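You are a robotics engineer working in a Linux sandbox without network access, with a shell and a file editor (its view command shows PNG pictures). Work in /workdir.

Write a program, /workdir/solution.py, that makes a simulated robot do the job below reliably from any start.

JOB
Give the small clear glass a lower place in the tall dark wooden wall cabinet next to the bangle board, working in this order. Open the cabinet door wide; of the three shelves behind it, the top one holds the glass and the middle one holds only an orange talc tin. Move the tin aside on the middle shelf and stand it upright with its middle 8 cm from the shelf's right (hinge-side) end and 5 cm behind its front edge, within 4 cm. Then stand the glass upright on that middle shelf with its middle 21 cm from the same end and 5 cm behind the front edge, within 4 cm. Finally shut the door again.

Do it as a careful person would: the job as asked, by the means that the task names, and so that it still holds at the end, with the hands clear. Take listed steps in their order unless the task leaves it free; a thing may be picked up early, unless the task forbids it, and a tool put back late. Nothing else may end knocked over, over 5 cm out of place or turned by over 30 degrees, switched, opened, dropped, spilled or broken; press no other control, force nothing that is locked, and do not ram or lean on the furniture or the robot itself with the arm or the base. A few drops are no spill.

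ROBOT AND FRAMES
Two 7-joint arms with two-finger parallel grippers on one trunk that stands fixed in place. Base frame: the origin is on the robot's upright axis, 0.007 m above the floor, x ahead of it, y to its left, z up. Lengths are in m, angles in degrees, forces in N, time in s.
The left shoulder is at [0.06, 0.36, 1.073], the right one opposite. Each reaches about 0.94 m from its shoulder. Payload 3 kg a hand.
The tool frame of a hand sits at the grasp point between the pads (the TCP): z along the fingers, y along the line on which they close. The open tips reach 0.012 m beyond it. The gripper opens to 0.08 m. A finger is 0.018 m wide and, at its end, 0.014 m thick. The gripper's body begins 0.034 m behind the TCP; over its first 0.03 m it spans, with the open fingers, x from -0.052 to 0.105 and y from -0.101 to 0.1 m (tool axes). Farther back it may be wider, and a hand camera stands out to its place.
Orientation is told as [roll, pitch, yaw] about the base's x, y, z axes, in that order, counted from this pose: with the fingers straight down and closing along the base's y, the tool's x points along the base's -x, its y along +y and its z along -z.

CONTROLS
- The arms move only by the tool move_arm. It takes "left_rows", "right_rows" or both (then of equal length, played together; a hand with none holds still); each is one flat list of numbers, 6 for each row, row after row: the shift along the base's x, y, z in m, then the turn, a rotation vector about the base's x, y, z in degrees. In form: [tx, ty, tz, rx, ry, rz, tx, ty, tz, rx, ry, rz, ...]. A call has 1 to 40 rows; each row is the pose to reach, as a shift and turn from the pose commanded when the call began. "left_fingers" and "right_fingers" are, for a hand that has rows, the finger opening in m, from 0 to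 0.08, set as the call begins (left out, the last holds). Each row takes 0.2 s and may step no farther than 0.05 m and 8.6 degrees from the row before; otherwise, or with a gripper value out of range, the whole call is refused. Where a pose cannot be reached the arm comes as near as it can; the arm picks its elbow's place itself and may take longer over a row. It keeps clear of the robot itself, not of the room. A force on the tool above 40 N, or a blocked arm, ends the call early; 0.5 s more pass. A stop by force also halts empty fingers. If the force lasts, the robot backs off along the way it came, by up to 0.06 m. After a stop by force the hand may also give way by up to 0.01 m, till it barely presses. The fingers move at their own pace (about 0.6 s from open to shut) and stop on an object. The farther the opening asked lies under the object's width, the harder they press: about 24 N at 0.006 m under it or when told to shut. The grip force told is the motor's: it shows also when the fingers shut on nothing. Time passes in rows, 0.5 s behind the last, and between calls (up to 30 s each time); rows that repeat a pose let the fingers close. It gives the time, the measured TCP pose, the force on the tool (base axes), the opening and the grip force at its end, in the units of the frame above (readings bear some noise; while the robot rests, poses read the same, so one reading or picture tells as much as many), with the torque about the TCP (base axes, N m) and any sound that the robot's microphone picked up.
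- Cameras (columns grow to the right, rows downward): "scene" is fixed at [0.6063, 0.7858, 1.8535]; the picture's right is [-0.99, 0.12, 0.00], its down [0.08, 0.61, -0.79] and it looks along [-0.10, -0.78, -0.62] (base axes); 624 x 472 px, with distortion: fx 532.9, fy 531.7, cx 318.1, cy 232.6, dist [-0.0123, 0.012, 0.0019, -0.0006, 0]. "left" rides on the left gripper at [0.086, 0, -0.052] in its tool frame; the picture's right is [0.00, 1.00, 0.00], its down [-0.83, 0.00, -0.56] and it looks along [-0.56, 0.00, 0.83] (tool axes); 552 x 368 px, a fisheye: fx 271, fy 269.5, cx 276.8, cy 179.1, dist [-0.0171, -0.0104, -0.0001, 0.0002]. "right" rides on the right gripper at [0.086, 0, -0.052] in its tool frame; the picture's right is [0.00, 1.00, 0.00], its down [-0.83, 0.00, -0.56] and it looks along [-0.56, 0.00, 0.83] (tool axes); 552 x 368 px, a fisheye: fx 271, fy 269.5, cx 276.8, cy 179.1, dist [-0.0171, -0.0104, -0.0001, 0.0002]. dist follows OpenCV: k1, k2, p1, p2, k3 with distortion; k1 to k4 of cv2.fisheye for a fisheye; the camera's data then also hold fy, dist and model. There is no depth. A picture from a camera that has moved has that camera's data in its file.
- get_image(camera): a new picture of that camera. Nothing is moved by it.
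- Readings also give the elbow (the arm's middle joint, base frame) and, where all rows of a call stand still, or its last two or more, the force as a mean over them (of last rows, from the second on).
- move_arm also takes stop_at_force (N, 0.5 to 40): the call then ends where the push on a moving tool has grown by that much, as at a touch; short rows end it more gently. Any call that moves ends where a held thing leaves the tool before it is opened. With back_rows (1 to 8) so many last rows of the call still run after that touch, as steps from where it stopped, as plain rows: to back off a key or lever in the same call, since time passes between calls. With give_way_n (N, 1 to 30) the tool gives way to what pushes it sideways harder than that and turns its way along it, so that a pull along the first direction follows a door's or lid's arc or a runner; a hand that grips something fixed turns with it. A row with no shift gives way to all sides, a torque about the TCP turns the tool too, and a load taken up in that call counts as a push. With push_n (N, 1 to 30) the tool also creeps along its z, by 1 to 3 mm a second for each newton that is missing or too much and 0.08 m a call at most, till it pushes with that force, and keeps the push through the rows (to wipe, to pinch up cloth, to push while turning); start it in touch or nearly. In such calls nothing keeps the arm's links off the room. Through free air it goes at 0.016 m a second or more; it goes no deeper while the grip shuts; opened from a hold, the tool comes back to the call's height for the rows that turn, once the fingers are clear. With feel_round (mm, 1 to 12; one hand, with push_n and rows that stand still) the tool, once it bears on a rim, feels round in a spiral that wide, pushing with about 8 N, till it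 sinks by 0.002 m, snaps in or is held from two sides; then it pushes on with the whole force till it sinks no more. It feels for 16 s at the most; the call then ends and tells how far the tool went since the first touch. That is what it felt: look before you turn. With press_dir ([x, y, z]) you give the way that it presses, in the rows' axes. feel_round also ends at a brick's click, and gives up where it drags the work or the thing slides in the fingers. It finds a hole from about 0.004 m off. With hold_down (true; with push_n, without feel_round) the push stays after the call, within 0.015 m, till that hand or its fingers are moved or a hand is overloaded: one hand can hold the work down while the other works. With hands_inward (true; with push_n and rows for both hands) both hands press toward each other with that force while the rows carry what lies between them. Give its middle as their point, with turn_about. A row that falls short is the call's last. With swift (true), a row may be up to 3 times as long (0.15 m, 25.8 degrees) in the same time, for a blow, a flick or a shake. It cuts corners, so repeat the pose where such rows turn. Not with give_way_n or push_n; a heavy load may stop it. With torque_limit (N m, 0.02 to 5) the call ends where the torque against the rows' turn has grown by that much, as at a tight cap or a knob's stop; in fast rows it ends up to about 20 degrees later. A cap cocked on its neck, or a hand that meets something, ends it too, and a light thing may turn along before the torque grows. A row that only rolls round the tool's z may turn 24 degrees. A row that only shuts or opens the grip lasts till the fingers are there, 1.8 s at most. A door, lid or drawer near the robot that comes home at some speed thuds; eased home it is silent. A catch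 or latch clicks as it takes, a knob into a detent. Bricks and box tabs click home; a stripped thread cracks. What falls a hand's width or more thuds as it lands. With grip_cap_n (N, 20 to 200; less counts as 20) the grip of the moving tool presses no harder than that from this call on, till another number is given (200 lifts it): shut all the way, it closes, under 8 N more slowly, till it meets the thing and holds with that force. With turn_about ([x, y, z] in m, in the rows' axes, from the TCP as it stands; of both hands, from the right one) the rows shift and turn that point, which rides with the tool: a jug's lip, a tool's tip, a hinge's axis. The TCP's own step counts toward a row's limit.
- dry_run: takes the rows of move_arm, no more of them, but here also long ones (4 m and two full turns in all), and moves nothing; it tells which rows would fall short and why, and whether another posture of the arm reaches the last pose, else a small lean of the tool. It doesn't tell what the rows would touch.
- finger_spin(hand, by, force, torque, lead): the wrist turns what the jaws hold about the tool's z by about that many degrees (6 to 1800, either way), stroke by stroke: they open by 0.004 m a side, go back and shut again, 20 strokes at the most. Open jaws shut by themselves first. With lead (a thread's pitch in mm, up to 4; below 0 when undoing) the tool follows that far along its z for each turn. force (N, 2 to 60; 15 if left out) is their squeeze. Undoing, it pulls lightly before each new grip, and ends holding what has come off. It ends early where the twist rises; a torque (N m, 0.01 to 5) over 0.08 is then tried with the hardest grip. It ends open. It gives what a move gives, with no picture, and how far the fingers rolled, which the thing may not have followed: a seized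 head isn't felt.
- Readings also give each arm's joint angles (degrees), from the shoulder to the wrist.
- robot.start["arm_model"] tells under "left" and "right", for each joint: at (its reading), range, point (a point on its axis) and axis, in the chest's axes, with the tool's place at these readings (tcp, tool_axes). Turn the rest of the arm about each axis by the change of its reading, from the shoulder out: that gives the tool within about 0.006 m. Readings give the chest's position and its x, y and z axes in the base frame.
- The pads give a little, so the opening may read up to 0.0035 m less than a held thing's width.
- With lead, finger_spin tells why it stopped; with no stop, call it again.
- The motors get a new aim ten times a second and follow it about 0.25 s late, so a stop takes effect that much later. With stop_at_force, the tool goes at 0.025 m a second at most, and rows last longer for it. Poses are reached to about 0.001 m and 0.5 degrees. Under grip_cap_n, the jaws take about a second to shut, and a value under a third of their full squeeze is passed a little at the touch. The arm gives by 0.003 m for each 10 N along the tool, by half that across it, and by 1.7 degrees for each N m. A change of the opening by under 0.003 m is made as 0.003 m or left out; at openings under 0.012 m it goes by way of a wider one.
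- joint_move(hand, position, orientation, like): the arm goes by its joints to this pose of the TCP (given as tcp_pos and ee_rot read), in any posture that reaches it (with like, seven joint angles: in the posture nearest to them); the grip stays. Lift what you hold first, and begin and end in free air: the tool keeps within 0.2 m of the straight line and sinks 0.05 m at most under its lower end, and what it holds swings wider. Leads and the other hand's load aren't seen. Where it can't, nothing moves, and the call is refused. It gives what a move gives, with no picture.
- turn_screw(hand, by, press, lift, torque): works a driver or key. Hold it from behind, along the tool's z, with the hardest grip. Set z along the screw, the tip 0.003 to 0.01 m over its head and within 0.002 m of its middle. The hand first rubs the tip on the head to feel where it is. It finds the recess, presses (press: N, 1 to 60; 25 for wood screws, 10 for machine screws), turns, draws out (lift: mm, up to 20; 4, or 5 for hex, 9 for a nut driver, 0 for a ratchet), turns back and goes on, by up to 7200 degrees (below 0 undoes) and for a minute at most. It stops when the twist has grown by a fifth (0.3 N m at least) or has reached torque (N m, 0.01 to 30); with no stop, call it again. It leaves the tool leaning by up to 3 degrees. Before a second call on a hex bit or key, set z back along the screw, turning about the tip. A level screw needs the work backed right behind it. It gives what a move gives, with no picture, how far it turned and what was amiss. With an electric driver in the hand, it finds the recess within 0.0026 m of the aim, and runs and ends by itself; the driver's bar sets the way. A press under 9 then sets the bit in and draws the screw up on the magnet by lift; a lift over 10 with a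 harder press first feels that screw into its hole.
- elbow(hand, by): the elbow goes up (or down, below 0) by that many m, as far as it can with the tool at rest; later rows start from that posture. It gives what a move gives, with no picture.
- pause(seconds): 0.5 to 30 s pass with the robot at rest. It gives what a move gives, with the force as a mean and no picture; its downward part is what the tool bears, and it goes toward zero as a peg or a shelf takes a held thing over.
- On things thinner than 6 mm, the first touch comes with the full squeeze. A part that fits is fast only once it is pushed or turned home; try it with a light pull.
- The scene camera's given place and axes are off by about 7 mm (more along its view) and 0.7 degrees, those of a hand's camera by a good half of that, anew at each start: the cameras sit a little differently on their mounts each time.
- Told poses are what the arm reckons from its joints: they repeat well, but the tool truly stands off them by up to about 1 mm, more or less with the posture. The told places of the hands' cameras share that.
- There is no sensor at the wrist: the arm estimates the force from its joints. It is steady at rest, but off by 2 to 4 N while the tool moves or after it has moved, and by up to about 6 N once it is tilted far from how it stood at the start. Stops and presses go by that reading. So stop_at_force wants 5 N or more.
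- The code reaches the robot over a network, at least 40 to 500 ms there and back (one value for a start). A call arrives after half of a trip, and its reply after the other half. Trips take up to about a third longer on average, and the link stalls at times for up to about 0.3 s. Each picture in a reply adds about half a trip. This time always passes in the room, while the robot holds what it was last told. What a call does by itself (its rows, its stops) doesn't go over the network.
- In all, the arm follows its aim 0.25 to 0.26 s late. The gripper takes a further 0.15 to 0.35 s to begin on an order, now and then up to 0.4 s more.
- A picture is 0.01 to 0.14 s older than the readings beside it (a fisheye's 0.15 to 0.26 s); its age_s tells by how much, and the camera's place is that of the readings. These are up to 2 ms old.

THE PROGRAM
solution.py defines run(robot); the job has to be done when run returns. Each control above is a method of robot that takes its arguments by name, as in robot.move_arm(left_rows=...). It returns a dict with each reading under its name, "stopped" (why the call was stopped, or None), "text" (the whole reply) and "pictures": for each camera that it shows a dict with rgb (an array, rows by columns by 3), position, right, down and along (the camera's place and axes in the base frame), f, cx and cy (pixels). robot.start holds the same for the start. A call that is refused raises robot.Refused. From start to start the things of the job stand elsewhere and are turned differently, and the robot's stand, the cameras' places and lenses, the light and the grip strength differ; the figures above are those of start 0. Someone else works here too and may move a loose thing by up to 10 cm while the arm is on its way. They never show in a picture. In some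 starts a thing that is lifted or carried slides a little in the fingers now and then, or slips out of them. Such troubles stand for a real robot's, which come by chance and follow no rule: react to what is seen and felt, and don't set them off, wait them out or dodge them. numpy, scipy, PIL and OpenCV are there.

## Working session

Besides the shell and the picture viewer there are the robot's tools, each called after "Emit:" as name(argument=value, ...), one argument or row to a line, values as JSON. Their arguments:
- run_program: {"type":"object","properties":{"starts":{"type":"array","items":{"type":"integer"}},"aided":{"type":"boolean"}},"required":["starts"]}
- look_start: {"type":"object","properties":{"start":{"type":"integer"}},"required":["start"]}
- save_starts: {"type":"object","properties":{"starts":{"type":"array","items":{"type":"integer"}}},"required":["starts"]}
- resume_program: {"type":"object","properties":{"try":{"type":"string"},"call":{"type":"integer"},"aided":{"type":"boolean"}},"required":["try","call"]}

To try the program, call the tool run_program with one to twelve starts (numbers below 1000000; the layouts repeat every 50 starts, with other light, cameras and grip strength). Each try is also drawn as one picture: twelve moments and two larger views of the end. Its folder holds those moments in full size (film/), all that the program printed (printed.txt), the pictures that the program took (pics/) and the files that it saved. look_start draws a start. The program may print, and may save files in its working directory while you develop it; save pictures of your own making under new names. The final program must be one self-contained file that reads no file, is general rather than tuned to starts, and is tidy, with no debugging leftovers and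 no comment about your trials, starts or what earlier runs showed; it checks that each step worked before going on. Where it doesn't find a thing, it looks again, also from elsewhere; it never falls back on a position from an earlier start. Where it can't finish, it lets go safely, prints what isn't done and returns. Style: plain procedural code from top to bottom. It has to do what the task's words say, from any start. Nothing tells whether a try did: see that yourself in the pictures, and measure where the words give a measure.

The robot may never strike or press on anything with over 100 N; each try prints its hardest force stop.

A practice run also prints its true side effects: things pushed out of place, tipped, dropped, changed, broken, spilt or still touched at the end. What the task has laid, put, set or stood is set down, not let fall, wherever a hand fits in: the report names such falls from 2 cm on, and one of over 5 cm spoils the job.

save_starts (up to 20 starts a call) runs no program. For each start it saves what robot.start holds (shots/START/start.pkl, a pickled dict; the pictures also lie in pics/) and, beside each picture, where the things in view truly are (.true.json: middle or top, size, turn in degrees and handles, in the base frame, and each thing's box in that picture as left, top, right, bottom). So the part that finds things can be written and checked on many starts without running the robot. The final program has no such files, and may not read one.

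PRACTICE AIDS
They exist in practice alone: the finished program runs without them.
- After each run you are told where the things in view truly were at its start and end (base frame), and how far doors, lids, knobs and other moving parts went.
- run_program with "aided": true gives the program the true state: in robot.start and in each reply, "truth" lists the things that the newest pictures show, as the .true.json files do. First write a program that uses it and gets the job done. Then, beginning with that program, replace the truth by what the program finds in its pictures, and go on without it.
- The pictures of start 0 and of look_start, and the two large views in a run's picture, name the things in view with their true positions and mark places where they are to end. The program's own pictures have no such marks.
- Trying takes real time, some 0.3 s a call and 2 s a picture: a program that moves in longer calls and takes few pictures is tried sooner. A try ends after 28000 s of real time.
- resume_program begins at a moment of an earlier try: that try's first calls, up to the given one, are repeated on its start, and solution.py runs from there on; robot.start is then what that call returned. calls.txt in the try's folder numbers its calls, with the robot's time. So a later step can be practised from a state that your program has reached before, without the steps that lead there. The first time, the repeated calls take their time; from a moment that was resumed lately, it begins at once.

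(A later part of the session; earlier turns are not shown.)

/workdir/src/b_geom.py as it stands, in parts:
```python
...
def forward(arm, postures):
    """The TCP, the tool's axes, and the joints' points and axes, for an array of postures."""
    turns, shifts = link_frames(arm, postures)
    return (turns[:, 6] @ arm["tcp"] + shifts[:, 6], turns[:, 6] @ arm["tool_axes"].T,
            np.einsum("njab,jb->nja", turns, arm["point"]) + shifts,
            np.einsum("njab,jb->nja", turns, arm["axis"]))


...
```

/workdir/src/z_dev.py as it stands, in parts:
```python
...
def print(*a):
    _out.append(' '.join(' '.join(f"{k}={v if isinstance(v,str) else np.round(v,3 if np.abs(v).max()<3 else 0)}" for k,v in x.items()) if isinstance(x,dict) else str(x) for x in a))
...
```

```bash
cd /workdir && cat > jm2.py <<'E'
from jm import *
print(len(D))
R=[]
for d in D:
    t,_,P,_=forward(d['arm'],np.array([d['q0'],d['l'],d['q']])); e=np.abs(d['q']-d['l']).max()
    R.append(np.r_[e,P[0,3],P[1,3],P[1,5]])
    if e>10: print(d['s'],d['i'],d['h'][0],d['q0'].round().astype(int),d['l'].round().astype(int),d['q'].round().astype(int),'el',P[0,3].round(2),P[1,3].round(2),P[2,3].round(2),'wr',P[1,5].round(2))
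R=np.array(R); ok=R[R[:,0]<=10]; print('good, lowest elbows'); print(ok[np.argsort(ok[:,6])][:25].round(2)); print('good, biggest drops'); print(ok[np.argsort(ok[:,6]-ok[:,3])][:12].round(2))
E
python jm2.py
```

```text
947
0 15 l [114 -62 -16 124 -87 134  10] [ 96 -70 -32 105 -48 115  21] [ 65 -52 -34 108 -27  98   2] el [0.18 0.57 1.29] [0.13 0.63 1.25] [0.02 0.57 1.32] wr [0.33 0.47 1.55]
0 16 l [ 65 -52 -34 108 -27  98   2] [ 79 -78 -49  86  -9  96  31] [ 52 -28 -81  82  45 111  -6] el [0.02 0.57 1.32] [0.07 0.66 1.19] [0.04 0.52 1.36] wr [0.33 0.77 1.46]
1 17 l [ 74 -67 -23 107 -35 118  20] [ 60 -81 -45  92  -2  99  35] [ -8  -8 -60  85  65 136 -16] el [0.02 0.62 1.27] [-0.04  0.65  1.18] [0.05 0.43 1.39] wr [0.18 0.81 1.46]
2 6 r [ 18 -28 -11  60  -8 121  22] [  0 -55 -30  80 -15 100   0] [-26 -43 -34  80   9  99 -16] el [-0.01 -0.4   1.39] [-0.16 -0.4   1.31] [-0.11 -0.33  1.35] wr [-0.1  -0.58  1.66]
2 14 l [108 -58 -13 124 -81 132  13] [ 91 -67 -31 106 -43 113  22] [ 62 -52 -31 109 -25  99   4] el [0.15 0.57 1.31] [0.11 0.62 1.26] [0.   0.56 1.32] wr [0.31 0.46 1.56]
2 15 l [ 62 -52 -31 109 -25  99   4] [ 74 -76 -50  89  -5  95  30] [ 45 -33 -72  86  42 108  -3] el [0.   0.56 1.32] [0.04 0.66 1.2 ] [0.01 0.52 1.35] wr [0.31 0.77 1.46]
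3 8 r [ 18 -28 -11  58  -9 123  21] [  0 -55 -30  80 -15 100   0] [-26 -43 -34  80   9  99 -16] el [-0.01 -0.4   1.39] [-0.16 -0.4   1.31] [-0.11 -0.33  1.35] wr [-0.1  -0.58  1.66]
3 16 l [-63 -59  55  57  39 111  46] [-48 -58  56  87  28 104  25] [-27 -32  64  89   1  97  46] el [0.01 0.11 1.28] [-0.05  0.13  1.28] [-0.03  0.23  1.36] wr [ 0.2  -0.06  1.51]
3 24 l [ 12 -51   2 114   4  89   2] [ 18 -56 -34 120  38  85  10] [-42 -36 -10 116  66 117 -11] el [-0.13  0.4   1.34] [-0.14  0.47  1.31] [-0.04  0.29  1.38] wr [0.19 0.58 1.5 ]
4 17 l [ 90 -69 -28  98 -46 110  17] [ 93 -79 -43  71 -19 107  32] [-15  16 -52  65  86 142 -18] el [0.1  0.63 1.26] [0.13 0.66 1.19] [0.18 0.46 1.36] wr [0.37 0.8  1.47]
4 125 l [-70  14 131  18 -99  21 -75] [-69 -16 121  37 -99  30 -60] [-65 -20 108  37 -91  27 -59] el [0.13 0.36 1.39] [0.08 0.21 1.36] [0.08 0.21 1.36] wr [ 0.15 -0.01  1.68]
0 5 l [ 11 -51   2 114   4  89   2] [ 18 -56 -34 120  38  85  10] [-42 -36 -10 116  67 117 -10] el [-0.13  0.39  1.34] [-0.14  0.47  1.31] [-0.04  0.29  1.38] wr [0.19 0.59 1.5 ]
0 6 l [-42 -36 -10 116  67 117 -10] [ 18 -56 -34 120  38  85  10] [-12 -42 -24 118  56 102  -3] el [-0.04  0.29  1.38] [-0.14  0.47  1.31] [-0.1   0.36  1.36] wr [0.19 0.59 1.5 ]
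0 13 l [ 12 -51   2 114   4  89   2] [ 18 -56 -34 120  38  85  10] [-42 -36 -10 116  67 117 -10] el [-0.13  0.4   1.34] [-0.14  0.47  1.31] [-0.04  0.29  1.38] wr [0.19 0.59 1.5 ]
0 14 l [-42 -36 -10 116  67 117 -10] [ 18 -56 -34 120  38  85  10] [-12 -42 -24 117  56 102  -3] el [-0.04  0.29  1.38] [-0.14  0.47  1.31] [-0.1   0.36  1.36] wr [0.19 0.59 1.5 ]
0 22 l [ 14 -53 -16 117  22  87   5] [ 18 -56 -34 120  38  85  10] [-12 -42 -24 117  56 102  -3] el [-0.13  0.43  1.33] [-0.14  0.47  1.31] [-0.1   0.36  1.36] wr [0.19 0.59 1.5 ]
0 52 l [ 69 -65 -23 108 -33 116  17] [ 60 -81 -45  92  -2  99  35] [ -7  -7 -62  85  66 137 -16] el [-0.    0.61  1.27] [-0.04  0.65  1.18] [0.05 0.43 1.39] wr [0.18 0.81 1.46]
0 53 l [ -7  -7 -62  85  66 137 -16] [ 60 -81 -45  92  -2  99  35] [ 22 -27 -71  87  49 121  -6] el [0.05 0.43 1.39] [-0.04  0.65  1.18] [-0.02  0.48  1.37] wr [0.18 0.81 1.46]
0 54 l [ 22 -27 -71  87  49 121  -6] [ 60 -81 -45  92  -2  99  35] [ 22 -28 -70  87  48 120  -5] el [-0.02  0.48  1.37] [-0.04  0.65  1.18] [-0.03  0.48  1.36] wr [0.18 0.81 1.46]
0 60 l [ 69 -65 -24 108 -32 116  17] [ 60 -81 -45  92  -2  99  35] [ -7  -7 -62  85  66 137 -16] el [0.   0.61 1.27] [-0.04  0.65  1.18] [0.05 0.43 1.39] wr [0.18 0.81 1.46]
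0 61 l [ -7  -7 -62  85  66 137 -16] [ 60 -81 -45  92  -2  99  35] [ 22 -27 -71  87  49 121  -6] el [0.05 0.43 1.39] [-0.04  0.65  1.18] [-0.02  0.48  1.37] wr [0.18 0.81 1.46]
0 62 l [ 22 -27 -71  87  49 121  -6] [ 60 -81 -45  92  -2  99  35] [ 22 -27 -70  87  49 121  -6] el [-0.02  0.48  1.37] [-0.04  0.65  1.18] [-0.02  0.48  1.37] wr [0.18 0.81 1.46]
0 68 l [ 69 -65 -23 108 -33 116  17] [ 67 -74 -34 100 -18 108  28] [ 29 -48 -39 100  10 106  -3] el [0.   0.61 1.27] [-0.01  0.64  1.23] [-0.08  0.5   1.33] wr [0.22 0.66 1.54]
0 69 l [ 29 -48 -39 100  10 106  -3] [ 60 -81 -45  92  -2  99  35] [ 21 -27 -70  87  50 121  -6] el [-0.08  0.5   1.33] [-0.04  0.65  1.18] [-0.02  0.48  1.37] wr [0.18 0.81 1.46]
0 70 l [ 21 -27 -70  87  50 121  -6] [ 60 -81 -45  92  -2  99  35] [ 22 -28 -70  87  49 120  -5] el [-0.02  0.48  1.37] [-0.04  0.65  1.18] [-0.03  0.48  1.36] wr [0.18 0.81 1.46]
0 71 l [ 22 -28 -70  87  49 120  -5] [ 60 -81 -45  92  -2  99  35] [ 23 -29 -70  88  48 120  -5] el [-0.03  0.48  1.36] [-0.04  0.65  1.18] [-0.03  0.48  1.36] wr [0.18 0.81 1.46]
0 77 l [ 69 -65 -24 108 -33 116  17] [ 69 -72 -30 102 -24 112  25] [ 37 -54 -33 103  -2 105   0] el [0.   0.61 1.27] [0.   0.63 1.24] [-0.08  0.52  1.32] wr [0.22 0.61 1.56]
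0 78 l [ 37 -54 -33 103  -2 105   0] [ 65 -76 -38  97 -13 105  30] [ 17 -37 -46  95  27 112 -10] el [-0.08  0.52  1.32] [-0.02  0.65  1.21] [-0.06  0.46  1.36] wr [0.21 0.71 1.52]
0 79 l [ 17 -37 -46  95  27 112 -10] [ 60 -81 -45  92  -2  99  35] [ 26 -34 -68  88  44 117  -2] el [-0.06  0.46  1.36] [-0.04  0.65  1.18] [-0.04  0.49  1.35] wr [0.18 0.81 1.46]
0 80 l [ 26 -34 -68  88  44 117  -2] [ 60 -81 -45  92  -2  99  35] [ 26 -34 -68  88  44 116  -2] el [-0.04  0.49  1.35] [-0.04  0.65  1.18] [-0.04  0.49  1.35] wr [0.18 0.81 1.46]
0 81 l [ 26 -34 -68  88  44 116  -2] [ 60 -81 -45  92  -2  99  35] [ 26 -35 -68  88  43 116  -2] el [-0.04  0.49  1.35] [-0.04  0.65  1.18] [-0.04  0.5   1.35] wr [0.18 0.81 1.46]
0 88 l [ 65 -67 -28 104 -25 112  18] [ 68 -73 -32 101 -22 110  26] [ 34 -52 -36 102   2 105  -1] el [-0.02  0.61  1.27] [-0.    0.64  1.23] [-0.08  0.52  1.32] wr [0.22 0.63 1.56]
0 89 l [ 34 -52 -36 102   2 105  -1] [ 66 -75 -36  98 -15 107  29] [ 18 -40 -42  97  22 110 -10] el [-0.08  0.52  1.32] [-0.01  0.64  1.22] [-0.07  0.46  1.35] wr [0.22 0.69 1.53]
0 90 l [ 18 -40 -42  97  22 110 -10] [ 63 -78 -41  95  -9 103  32] [ 22 -38 -54  93  32 113  -6] el [-0.07  0.46  1.35] [-0.03  0.65  1.2 ] [-0.06  0.48  1.35] wr [0.2  0.75 1.5 ]
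0 91 l [ 22 -38 -54  93  32 113  -6] [ 60 -81 -45  92  -2  99  35] [ 28 -37 -68  88  42 115   0] el [-0.06  0.48  1.35] [-0.04  0.65  1.18] [-0.05  0.5   1.35] wr [0.18 0.81 1.46]
0 92 l [ 28 -37 -68  88  42 115   0] [ 60 -81 -45  92  -2  99  35] [ 22 -28 -70  87  49 120  -5] el [-0.05  0.5   1.35] [-0.04  0.65  1.18] [-0.03  0.48  1.36] wr [0.18 0.81 1.46]
0 93 l [ 22 -28 -70  87  49 120  -5] [ 60 -81 -45  92  -2  99  35] [ 22 -28 -70  87  49 120  -5] el [-0.03  0.48  1.36] [-0.04  0.65  1.18] [-0.03  0.48  1.36] wr [0.18 0.81 1.46]
0 98 l [ 60 -60 -19  99 -28 105   9] [ 90 -69 -28  98 -46 110  17] [ 64 -56 -32 101 -26  96   1] el [-0.04  0.58  1.3 ] [0.1  0.63 1.25] [0.   0.58 1.31] wr [0.28 0.53 1.59]
0 99 l [ 64 -56 -32 101 -26  96   1] [ 93 -79 -43  71 -19 107  32] [-13  18 -56  64  88 144 -18] el [0.   0.58 1.31] [0.13 0.66 1.19] [0.18 0.46 1.36] wr [0.37 0.8  1.47]
0 100 l [-13  18 -56  64  88 144 -18] [ 93 -79 -43  71 -19 107  32] [ 72 -46 -76  71  24 108   4] el [0.18 0.46 1.36] [0.13 0.66 1.19] [0.07 0.59 1.31] wr [0.37 0.8  1.47]
0 101 l [ 72 -46 -76  71  24 108   4] [ 93 -79 -43  71 -19 107  32] [ 72 -46 -77  71  24 108   5] el [0.07 0.59 1.31] [0.13 0.66 1.19] [0.07 0.59 1.31] wr [0.37 0.8  1.47]
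0 106 l [ 59 -60 -19  99 -28 105   9] [ 90 -69 -28  98 -46 110  17] [ 64 -56 -32 100 -25  96   1] el [-0.04  0.58  1.3 ] [0.1  0.63 1.25] [0.   0.58 1.31] wr [0.28 0.53 1.59]
0 107 l [ 64 -56 -32 100 -25  96   1] [ 93 -79 -43  71 -19 107  32] [-15  16 -53  65  86 142 -18] el [0.   0.58 1.31] [0.13 0.66 1.19] [0.17 0.46 1.36] wr [0.37 0.8  1.47]
0 108 l [-15  16 -53  65  86 142 -18] [ 93 -79 -43  71 -19 107  32] [ 72 -46 -76  70  24 108   5] el [0.17 0.46 1.36] [0.13 0.66 1.19] [0.07 0.59 1.31] wr [0.37 0.8  1.47]
0 109 l [ 72 -46 -76  70  24 108   5] [ 93 -79 -43  71 -19 107  32] [ 72 -46 -76  71  24 108   4] el [0.07 0.59 1.31] [0.13 0.66 1.19] [0.07 0.59 1.31] wr [0.37 0.8  1.47]
0 114 l [ 59 -60 -19  99 -28 105   9] [ 90 -69 -28  98 -46 110  17] [ 64 -56 -32 101 -26  96   1] el [-0.04  0.57  1.3 ] [0.1  0.63 1.25] [0.   0.58 1.31] wr [0.28 0.53 1.59]
0 115 l [ 64 -56 -32 101 -26  96   1] [ 92 -74 -36  84 -32 108  24] [ 43 -33 -52  86  18 102 -15] el [0.   0.58 1.31] [0.12 0.64 1.22] [0.01 0.5  1.36] wr [0.33 0.67 1.55]
0 116 l [ 43 -33 -52  86  18 102 -15] [ 93 -79 -43  71 -19 107  32] [  72  -24 -103   68   48  119   -8] el [0.01 0.5  1.36] [0.13 0.66 1.19] [0.09 0.52 1.35] wr [0.37 0.8  1.47]
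0 117 l [  72  -24 -103   68   48  119   -8] [ 93 -79 -43  71 -19 107  32] [ 72 -46 -76  71  24 108   5] el [0.09 0.52 1.35] [0.13 0.66 1.19] [0.07 0.59 1.31] wr [0.37 0.8  1.47]
0 118 l [ 72 -46 -76  71  24 108   5] [ 93 -79 -43  71 -19 107  32] [ 72 -46 -76  71  24 108   4] el [0.07 0.59 1.31] [0.13 0.66 1.19] [0.07 0.59 1.31] wr [0.37 0.8  1.47]
0 123 l [ 59 -60 -19  99 -28 105   9] [ 90 -69 -28  98 -46 110  17] [ 64 -56 -32 101 -26  96   1] el [-0.04  0.58  1.3 ] [0.1  0.63 1.25] [0.   0.58 1.31] wr [0.28 0.53 1.59]
0 124 l [ 64 -56 -32 101 -26  96   1] [ 91 -72 -33  89 -37 109  22] [ 54 -46 -44  92  -2  97  -6] el [0.   0.58 1.31] [0.11 0.64 1.23] [-0.    0.55  1.33] wr [0.32 0.62 1.57]
0 125 l [ 54 -46 -44  92  -2  97  -6] [ 92 -76 -38  80 -28 108  27] [ 48 -28 -66  80  29 109 -15] el [-0.    0.55  1.33] [0.12 0.65 1.21] [0.04 0.5  1.37] wr [0.35 0.71 1.53]
0 126 l [ 48 -28 -66  80  29 109 -15] [ 93 -79 -43  71 -19 107  32] [ 72 -46 -76  71  24 108   5] el [0.04 0.5  1.37] [0.13 0.66 1.19] [0.07 0.59 1.31] wr [0.37 0.8  1.47]
0 127 l [ 72 -46 -76  71  24 108   5] [ 93 -79 -43  71 -19 107  32] [ 72 -46 -76  71  24 108   5] el [0.07 0.59 1.31] [0.13 0.66 1.19] [0.07 0.59 1.31] wr [0.37 0.8  1.47]
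0 128 l [ 72 -46 -76  71  24 108   5] [ 93 -79 -43  71 -19 107  32] [ 72 -46 -76  71  24 108   5] el [0.07 0.59 1.31] [0.13 0.66 1.19] [0.07 0.59 1.31] wr [0.37 0.8  1.47]
0 133 l [ 59 -60 -19  99 -28 105   9] [ 90 -69 -28  98 -46 110  17] [ 64 -56 -32 101 -26  96   1] el [-0.04  0.58  1.3 ] [0.1  0.63 1.25] [0.   0.58 1.31] wr [0.28 0.53 1.59]
0 134 l [ 64 -56 -32 101 -26  96   1] [ 91 -71 -31  93 -41 109  20] [ 58 -51 -39  95 -12  96  -2] el [0.   0.58 1.31] [0.11 0.64 1.24] [-0.    0.56  1.32] wr [0.3  0.59 1.58]
0 135 l [ 58 -51 -39  95 -12  96  -2] [ 91 -73 -34  87 -35 109  23] [ 44 -38 -47  90  11  99 -13] el [-0.    0.56  1.32] [0.11 0.64 1.23] [-0.    0.51  1.36] wr [0.32 0.64 1.56]
0 136 l [ 44 -38 -47  90  11  99 -13] [ 92 -75 -37  82 -30 108  26] [ 50 -35 -59  83  20 104 -11] el [-0.    0.51  1.36] [0.12 0.65 1.22] [0.02 0.52 1.36] wr [0.34 0.7  1.54]
0 137 l [ 50 -35 -59  83  20 104 -11] [ 92 -77 -40  76 -24 108  29] [ 60 -35 -73  76  27 109  -7] el [0.02 0.52 1.36] [0.13 0.65 1.21] [0.05 0.54 1.35] wr [0.36 0.75 1.51]
0 138 l [ 60 -35 -73  76  27 109  -7] [ 93 -79 -43  71 -19 107  32] [ 70 -40 -83  70  31 111   0] el [0.05 0.54 1.35] [0.13 0.66 1.19] [0.07 0.57 1.32] wr [0.37 0.8  1.47]
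0 139 l [ 70 -40 -83  70  31 111   0] [ 93 -79 -43  71 -19 107  32] [ 70 -41 -81  70  30 110   1] el [0.07 0.57 1.32] [0.13 0.66 1.19] [0.07 0.57 1.32] wr [0.37 0.8  1.47]
0 140 l [ 70 -41 -81  70  30 110   1] [ 93 -79 -43  71 -19 107  32] [ 70 -41 -81  70  30 110   1] el [0.07 0.57 1.32] [0.13 0.66 1.19] [0.07 0.57 1.32] wr [0.37 0.8  1.47]
35 2 r [  0 -30 -16  85  -7  98   0] [  0 -55 -30  80 -15 100   0] [-26 -43 -34  80   9  99 -16] el [-0.03 -0.38  1.39] [-0.16 -0.4   1.31] [-0.11 -0.33  1.35] wr [-0.1  -0.58  1.66]
35 4 l [  9 -45   0 100   0 100   0] [ 17 -61 -29  69  21 125   5] [-18 -36 -51  64  54 144 -20] el [-0.1   0.39  1.36] [-0.16  0.47  1.29] [-0.1   0.38  1.36] wr [-0.15  0.64  1.65]
35 30 l [ 60 -24 -15  77 -64  70  18] [ 62 -55  -1  83 -39  72  35] [ -7 -51  -7  83  38  72  -4] el [0.05 0.42 1.39] [-0.04  0.55  1.32] [-0.13  0.35  1.34] wr [0.01 0.46 1.7 ]
35 37 l [ 25 -59 -42  93  -2  29  28] [ 44 -66 -41 114  10  54  42] [  5 -40 -34 110  54  73  15] el [-0.13  0.51  1.29] [-0.09  0.58  1.26] [-0.09  0.42  1.36] wr [0.22 0.63 1.49]
35 70 l [ 20 -34 -55  99   7 134 -97] [ 41 -67 -38  92   6 112 -65] [ 11 -45 -44  90  28 121 -89] el [-0.05  0.47  1.36] [-0.11  0.57  1.26] [-0.1   0.45  1.34] wr [0.09 0.71 1.57]
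35 80 l [-14 -48  43 132  63  30  16] [-22 -75  51 144  51  14   8] [ -5 -62  35 147 -23   8  63] el [-0.12  0.26  1.33] [-0.19  0.19  1.2 ] [-0.18  0.29  1.28] wr [0.17 0.09 1.32]
35 82 l [ -9 -30  56 152 -41  24  74] [ 23 -63  44 138 -45  51  65] [ 45 -47  35 136 -64  69  76] el [-0.05  0.27  1.37] [-0.2   0.41  1.27] [-0.11  0.46  1.34] wr [0.   0.08 1.37]
35 132 l [-39 -16  -8  68 -38 141  70] [-19   6 -20  42  -9 142  35] [-30   6  -6  42 -11 142  36] el [0.05 0.36 1.4 ] [0.15 0.42 1.38] [0.15 0.42 1.38] wr [0.34 0.56 1.7 ]
35 139 l [ 11 -18 -63 108 -38 138  51] [ 15 -48 -55  77 -40 129  20] [ -5 -29 -62  80 -22 119   5] el [0.01 0.44 1.39] [-0.12  0.48  1.32] [-0.07  0.42  1.37] wr [-0.04  0.76  1.58]
35 140 l [ -5 -29 -62  80 -22 119   5] [  0 -58 -27  56 -21  87  -3] [-19 -47 -44  56  11  86 -16] el [-0.07  0.42  1.37] [-0.17  0.4   1.3 ] [-0.14  0.35  1.33] wr [-0.28  0.52  1.66]
35 142 l [-18 -25 -30  49 -10  57 -27] [  5 -53 -17  51  11  38 -47] [ -6 -49 -26  49  34  42 -54] el [-0.02  0.38  1.39] [-0.14  0.4   1.33] [-0.13  0.38  1.34] wr [-0.24  0.48  1.7 ]
35 147 l [ 34 -40  -4  78   4  60 -52] [ 18 -59 -32 100  34  37 -27] [-31 -36 -28  96  85  69 -45] el [-0.05  0.44  1.37] [-0.15  0.48  1.29] [-0.07  0.33  1.37] wr [0.07 0.62 1.59]
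35 156 l [ -21   19  -54   44   40   93 -144] [ -24   -1  -26   37   42   68 -165] [  -8   -1  -42   36   41   69 -165] el [0.17 0.48 1.36] [0.11 0.42 1.39] [0.11 0.42 1.39] wr [0.21 0.54 1.75]
35 196 l [ -4 -11 -36 122  -2 111  31] [-26   1 -31  98   5  87  33] [-13   1 -44  98   5  87  33] el [0.06 0.41 1.4 ] [0.11 0.43 1.39] [0.11 0.43 1.39] wr [0.32 0.76 1.41]
35 204 l [ -7 -58 -20 130 -70  74 -40] [  7 -77 -29  96 -76  96 -66] [-29 -53 -42  99 -35  67 -82] el [-0.17  0.36  1.31] [-0.22  0.44  1.21] [-0.16  0.3   1.31] wr [-0.17  0.62  1.56]
35 208 l [   7  -65   -5  116   40   29 -114] [  -2  -79  -23  124   58   49 -121] [ -36  -63  -26  122   86   79 -129] el [-0.19  0.4   1.28] [-0.24  0.38  1.21] [-0.16  0.24  1.28] wr [-0.03  0.53  1.51]
35 209 l [ -36  -63  -26  122   86   79 -129] [ -37  -76  -33  117  112   53 -129] [ -77  -53  -32  121  135   84 -111] el [-0.16  0.24  1.28] [-0.2   0.22  1.21] [-0.03  0.17  1.32] wr [-0.18  0.49  1.5 ]
35 211 l [-73 -61 -52 149 110 108 -98] [-43 -87 -37 159 102  86 -97] [-65 -73 -31 161 114 109 -91] el [-0.08  0.14  1.27] [-0.2   0.18  1.16] [-0.1   0.12  1.23] wr [-0.04  0.51  1.31]
35 213 l [ -48  -70   -9  150  105  129 -115] [ -24  -49    1  152  128  120 -116] [  14  -54  -22  150  110   96 -128] el [-0.13  0.17  1.26] [-0.11  0.28  1.34] [-0.14  0.44  1.32] wr [0.25 0.44 1.34]
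35 227 l [  24  -47  -90  131   86  127 -130] [  20  -71  -67  140   52  104 -115] [  14  -58  -67  139   58  115 -122] el [-0.12  0.53  1.29] [-0.19  0.53  1.2 ] [-0.17  0.49  1.27] wr [0.16 0.71 1.24]
35 228 l [  14  -58  -67  139   58  115 -122] [  19  -77  -48  139   64  110 -120] [ -17  -45  -39  136   81  147 -131] el [-0.17  0.49  1.27] [-0.2   0.51  1.2 ] [-0.13  0.36  1.34] wr [0.14 0.64 1.35]
35 240 l [ -20  -48   16  127   22  146 -104] [   4  -73    9  108   12  127 -124] [ 64 -63   9 109  -6 125 -75] el [-0.1   0.28  1.34] [-0.22  0.37  1.25] [-0.06  0.57  1.29] wr [-0.07  0.3   1.6 ]
35 241 l [ 64 -63   9 109  -6 125 -75] [ 56 -85  10 138 -22 103 -50] [ 81 -80   9 136 -32 113 -32] el [-0.06  0.57  1.29] [-0.12  0.61  1.18] [-0.    0.65  1.21] wr [-0.03  0.36  1.47]
35 247 l [ 26 -68 -19 132  51  92   7] [  0 -74 -28 139  37 101  27] [-14 -67 -25 138  43 109  19] el [-0.16  0.5   1.26] [-0.22  0.4   1.23] [-0.2   0.33  1.26] wr [0.08 0.54 1.43]
35 248 l [-14 -67 -25 138  43 109  19] [-41 -61 -54 110  18 138  27] [-56 -43 -53 108  19 144   6] el [-0.2   0.33  1.26] [-0.17  0.25  1.27] [-0.1   0.25  1.34] wr [-0.26  0.59  1.44]
35 249 l [-56 -43 -53 108  19 144   6] [-44 -73 -54 126  14 110  -5] [-60 -53 -52 125  24 118 -23] el [-0.1   0.25  1.34] [-0.19  0.21  1.21] [-0.11  0.2   1.3 ] wr [-0.24  0.57  1.36]
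35 250 l [-60 -53 -52 125  24 118 -23] [-86 -69 -26 136   7 119 -29] [-107  -61  -18  136   12  122  -47] el [-0.11  0.2   1.3 ] [0.01 0.1  1.26] [0.1  0.13 1.3 ] wr [-0.12  0.42  1.45]
35 254 l [-86 -53  60 154 -23  70 -47] [-79 -78  33 155  -6  62 -63] [-55 -66  20 154 -31  70 -42] el [0.11 0.13 1.3 ] [0.05 0.06 1.21] [-0.06  0.13  1.27] wr [0.24 0.38 1.33]
35 258 l [-76 -71  23 138 -17  84 -54] [-99 -88  28 107  14 115 -75] [-43 -50  37 107 -18 117 -25] el [0.02 0.09 1.25] [0.15 0.06 1.16] [-0.05  0.19  1.32] wr [0.32 0.13 1.5 ]
35 271 l [ -9 -36 -18 102 -48  54 -67] [-26 -59  -3  73 -49  27 -87] [  16  -54   18   71 -103   56  -80] el [-0.06  0.37  1.38] [-0.15  0.26  1.31] [-0.15  0.39  1.32] wr [-0.14  0.29  1.7 ]
35 306 l [-22 -20 -54 132  42 117  21] [ -5 -54 -57 150  69  99  47] [-29 -34 -40 148  78 121  42] el [-0.02  0.4   1.39] [-0.17  0.41  1.3 ] [-0.07  0.35  1.37] wr [0.13 0.66 1.24]
35 307 l [-29 -34 -40 148  78 121  42] [-54 -57 -37 150  92 133  11] [-85 -45 -18 151 109 157  16] el [-0.07  0.35  1.37] [-0.12  0.2   1.3 ] [0.02 0.19 1.35] wr [-0.03  0.59  1.32]
35 308 l [-85 -45 -18 151 109 157  16] [-90 -57 -42 126  89 141   9] [-101  -50  -39  126   96  151    9] el [0.02 0.19 1.35] [0.   0.13 1.3 ] [0.05 0.15 1.33] wr [-0.23  0.41  1.43]
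35 321 l [ 50 -19   4  74  29  97  26] [20  6 32 58 37 69 20] [47  5  1 57 42 71 19] el [0.04 0.38 1.4 ] [0.14 0.28 1.38] [0.14 0.28 1.38] wr [0.34 0.05 1.63]
35 330 l [  17  -59  -28  104   22   85 -124] [   3  -83   -4   90   27   69 -147] [ -90  -33  -48   89  141  140 -153] el [-0.15  0.47  1.3 ] [-0.24  0.38  1.19] [-0.    0.23  1.37] wr [-0.28  0.41  1.58]
35 339 l [  44  -35    3  104  127   76 -141] [  62  -68  -26  112  134   88 -158] [  25  -54  -22  115  164  104 -136] el [-0.03  0.44  1.38] [-0.03  0.61  1.26] [-0.12  0.48  1.32] wr [0.2  0.52 1.56]
35 341 l [  37  -33  -12  131  148   82 -111] [   9  -59    7   99  118   91 -104] [  46  -54    9   97   92   66 -110] el [-0.01  0.44  1.38] [-0.17  0.39  1.31] [-0.09  0.5   1.32] wr [0.01 0.31 1.65]
35 408 l [ 59 -54  13  74  43 121 -48] [ 41 -41 -16  96  51  99 -57] [ 10 -37  -7  95  68 114 -64] el [-0.07  0.53  1.32] [-0.04  0.48  1.36] [-0.06  0.39  1.37] wr [0.23 0.39 1.64]
35 417 l [-68 -67 -23 154  16  95   3] [-59 -77 -49 147  34 116 -23] [-80 -57 -40 144  39 132 -43] el [-0.07  0.13  1.26] [-0.15  0.14  1.19] [-0.03  0.14  1.3 ] wr [-0.17  0.51  1.31]
35 420 l [-77 -50 -53 129   1 141 -45] [-48 -76 -42 129 -21 130 -65] [-57 -68 -41 130 -19 126 -75] el [-0.05  0.17  1.32] [-0.18  0.18  1.21] [-0.13  0.16  1.25] wr [-0.19  0.51  1.42]
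35 429 l [  0 -48   2 137  -8 124 -38] [  6 -67 -16 109   3 113 -12] [-18 -61 -15 109  13 116 -30] el [-0.12  0.36  1.34] [-0.2   0.41  1.27] [-0.17  0.31  1.3 ] wr [0.   0.5  1.59]
35 437 l [ 10 -33  -1  68 -32  63 -69] [ 35 -57  11  87 -45  42 -98] [  96  -44   18   84 -104   81  -88] el [-0.04  0.38  1.38] [-0.13  0.47  1.31] [0.05 0.52 1.36] wr [-0.08  0.35  1.68]
35 445 l [-13 -74   4 142 -42  36 -59] [-21 -61  34 140 -36  61 -77] [ -9 -55  29 138 -46  69 -70] el [-0.21  0.29  1.24] [-0.15  0.23  1.28] [-0.15  0.29  1.31] wr [0.22 0.18 1.39]
35 446 l [ -9 -55  29 138 -46  69 -70] [  2 -72  23 143 -61  77 -81] [ 36 -61  14 141 -77 104 -72] el [-0.15  0.29  1.31] [-0.22  0.34  1.24] [-0.14  0.48  1.3 ] wr [0.11 0.21 1.42]
35 447 l [ 36 -61  14 141 -77 104 -72] [ 13 -81  37 153 -61 131 -53] [ 37 -64  29 150 -63 155 -37] el [-0.14  0.48  1.3 ] [-0.24  0.38  1.19] [-0.16  0.48  1.28] wr [0.05 0.16 1.33]
35 450 l [ 29 -63  56 152 -37 117 -15] [ 14 -78  42 144 -53  86  -2] [ 33 -62  38 142 -64 105   8] el [-0.2   0.43  1.26] [-0.24  0.38  1.2 ] [-0.17  0.45  1.28] wr [0.   0.11 1.36]
35 475 l [ -2  -2 -50  66 -19  50 -32] [ 19  -4 -59  58  -9  54 -22] [  2  -2 -45  58  -6  54 -23] el [0.1  0.43 1.39] [0.1  0.42 1.39] [0.11 0.42 1.39] wr [0.3  0.61 1.67]
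35 483 l [ 37 -49   6 120  56   5 -54] [ 27 -80   8  95  62 -16 -23] [-96 -41 -28 102 152  69  15] el [-0.09  0.46  1.34] [-0.21  0.49  1.21] [0.04 0.21 1.36] wr [-0.22  0.43  1.59]
35 485 l [-85 -70 -13 127 121  59  -3] [-93 -61 -30 127 143  37   9] [-104  -56  -26  129  143   44   18] el [0.02 0.09 1.26] [0.03 0.12 1.29] [0.08 0.14 1.31] wr [-0.16  0.4   1.48]
35 489 l [-67 -65  -4 141 109 -13 -15] [-37 -68 -24 125  87  -5 -32] [-58 -60 -22 125  97  12 -30] el [-0.05  0.13  1.28] [-0.17  0.23  1.26] [-0.09  0.18  1.3 ] wr [-0.05  0.5   1.51]
35 491 l [-37 -30  -7 149 102  -9   4] [ -4 -56 -23 115  84   4  -7] [-34 -47 -16 116 100  26  -6] el [-0.02  0.31  1.39] [-0.16  0.38  1.31] [-0.1   0.28  1.35] wr [0.1  0.54 1.55]
35 500 l [ 11 -48   7 132 108  20  13] [  2 -79  34 147 132  38  16] [ 19 -68  29 144 136  25  -3] el [-0.12  0.38  1.35] [-0.24  0.32  1.2 ] [-0.2   0.41  1.26] wr [0.07 0.16 1.37]
35 501 l [ 19 -68  29 144 136  25  -3] [ 24 -71  39 158 146  60  18] [ 46 -58  24 155 144  47  -2] el [-0.2   0.41  1.26] [-0.21  0.43  1.24] [-0.12  0.5   1.31] wr [0.06 0.15 1.29]
35 504 l [ 37 -69 -17 150 118  92 -48] [ 58 -84 -38 128 119  82 -38] [ 29 -62 -38 132 142 106 -21] el [-0.14  0.54  1.26] [-0.06  0.65  1.17] [-0.13  0.52  1.28] wr [0.23 0.59 1.43]
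35 511 l [ 28 -48 -26 100  25 109 -24] [ 28 -55 -48  84  50 125 -32] [  9 -36 -57  81  70 143 -42] el [-0.09  0.48  1.34] [-0.11  0.52  1.3 ] [-0.08  0.45  1.35] wr [0.05 0.75 1.57]
35 548 l [-17 -27 -19  85  12 115 -16] [-47 -35 -32 109  41 102  -5] [-151  -33   30  104   73  141  -28] el [-0.02  0.37  1.39] [-0.06  0.3   1.37] [0.18 0.34 1.38] wr [0.   0.66 1.52]
good, lowest elbows
[[ 2.58  0.23  0.52  1.31  0.21  0.63  1.18  0.51  0.37  1.16]
 [ 5.11  0.1   0.07  1.22  0.11  0.06  1.18  0.23 -0.32  1.21]
 [ 2.12  0.07  0.06  1.21  0.1   0.06  1.18  0.18 -0.32  1.26]
 [ 0.54 -0.11  0.58  1.24 -0.16  0.58  1.18 -0.08  0.34  1.49]
 [ 0.43  0.28  0.49  1.27  0.3   0.54  1.19  0.54  0.24  1.11]
 [ 0.84 -0.16  0.58  1.18 -0.15  0.58  1.19 -0.06  0.37  1.51]
 [ 0.38  0.09  0.05  1.18  0.11  0.07  1.2   0.25 -0.27  1.35]
 [ 1.36  0.05  0.08  1.24  0.07  0.06  1.21  0.16 -0.31  1.31]
 [ 0.7   0.06  0.06  1.2   0.08  0.06  1.21  0.25 -0.26  1.36]
 [ 3.57  0.21  0.62  1.19  0.3   0.54  1.21  0.58  0.28  1.11]
 [ 5.62  0.1   0.05  1.18  0.08  0.07  1.21  0.2  -0.31  1.24]
 [ 0.3  -0.    0.65  1.21 -0.07  0.63  1.22 -0.02  0.33  1.47]
 [ 3.48  0.07  0.07  1.22  0.05  0.07  1.22  0.12 -0.2   1.5 ]
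 [ 2.18  0.08  0.07  1.21  0.07  0.07  1.22  0.22 -0.22  1.45]
 [ 1.29  0.04  0.16  1.33  0.1   0.07  1.23  0.29 -0.27  1.26]
 [ 2.14  0.11  0.07  1.2   0.1   0.08  1.23  0.24 -0.22  1.45]
 [ 4.27  0.08  0.07  1.21  0.07  0.07  1.23  0.19 -0.3   1.25]
 [ 0.43 -0.07  0.63  1.21 -0.11  0.58  1.24  0.02  0.29  1.46]
 [ 5.3   0.03  0.1   1.27  0.05  0.08  1.24  0.15 -0.28  1.36]
 [ 3.68  0.02  0.11  1.28  0.04  0.08  1.24  0.22  0.36  1.44]
 [ 0.57 -0.13  0.34  1.34 -0.21  0.29  1.24  0.11  0.34  1.46]
 [ 0.41  0.1   0.05  1.18  0.09  0.08  1.25  0.48  0.04  1.18]
 [ 3.76  0.1   0.08  1.23  0.08  0.08  1.25  0.15 -0.18  1.53]
 [ 4.83 -0.03  0.17  1.32 -0.1   0.13  1.25 -0.18  0.52  1.28]
 [ 4.22 -0.15  0.3   1.31 -0.21  0.31  1.25 -0.12  0.54  1.55]]
good, biggest drops
[[ 2.58  0.23  0.52  1.31  0.21  0.63  1.18  0.51  0.37  1.16]
 [ 1.18 -0.08  0.33  1.37 -0.21  0.43  1.25 -0.02  0.08  1.25]
 [ 1.35 -0.06  0.39  1.37 -0.2   0.28  1.26  0.01  0.43  1.56]
 [ 1.29  0.04  0.16  1.33  0.1   0.07  1.23  0.29 -0.27  1.26]
 [ 3.84  0.04  0.21  1.36  0.03  0.09  1.26 -0.04  0.38  1.52]
 [ 4.7  -0.02  0.48  1.37  0.02  0.62  1.27  0.21  0.5   1.58]
 [ 2.01 -0.06  0.43  1.37 -0.14  0.53  1.27 -0.18  0.43  1.64]
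 [ 4.7  -0.03  0.48  1.36  0.02  0.62  1.27  0.21  0.5   1.58]
 [ 4.8  -0.03  0.48  1.36  0.02  0.62  1.27  0.21  0.5   1.58]
 [ 2.25  0.08  0.21  1.36  0.03  0.1   1.26  0.14 -0.25  1.41]
 [ 4.9  -0.03  0.48  1.36  0.02  0.62  1.27  0.21  0.5   1.58]
 [ 0.57 -0.13  0.34  1.34 -0.21  0.29  1.24  0.11  0.34  1.46]]
```

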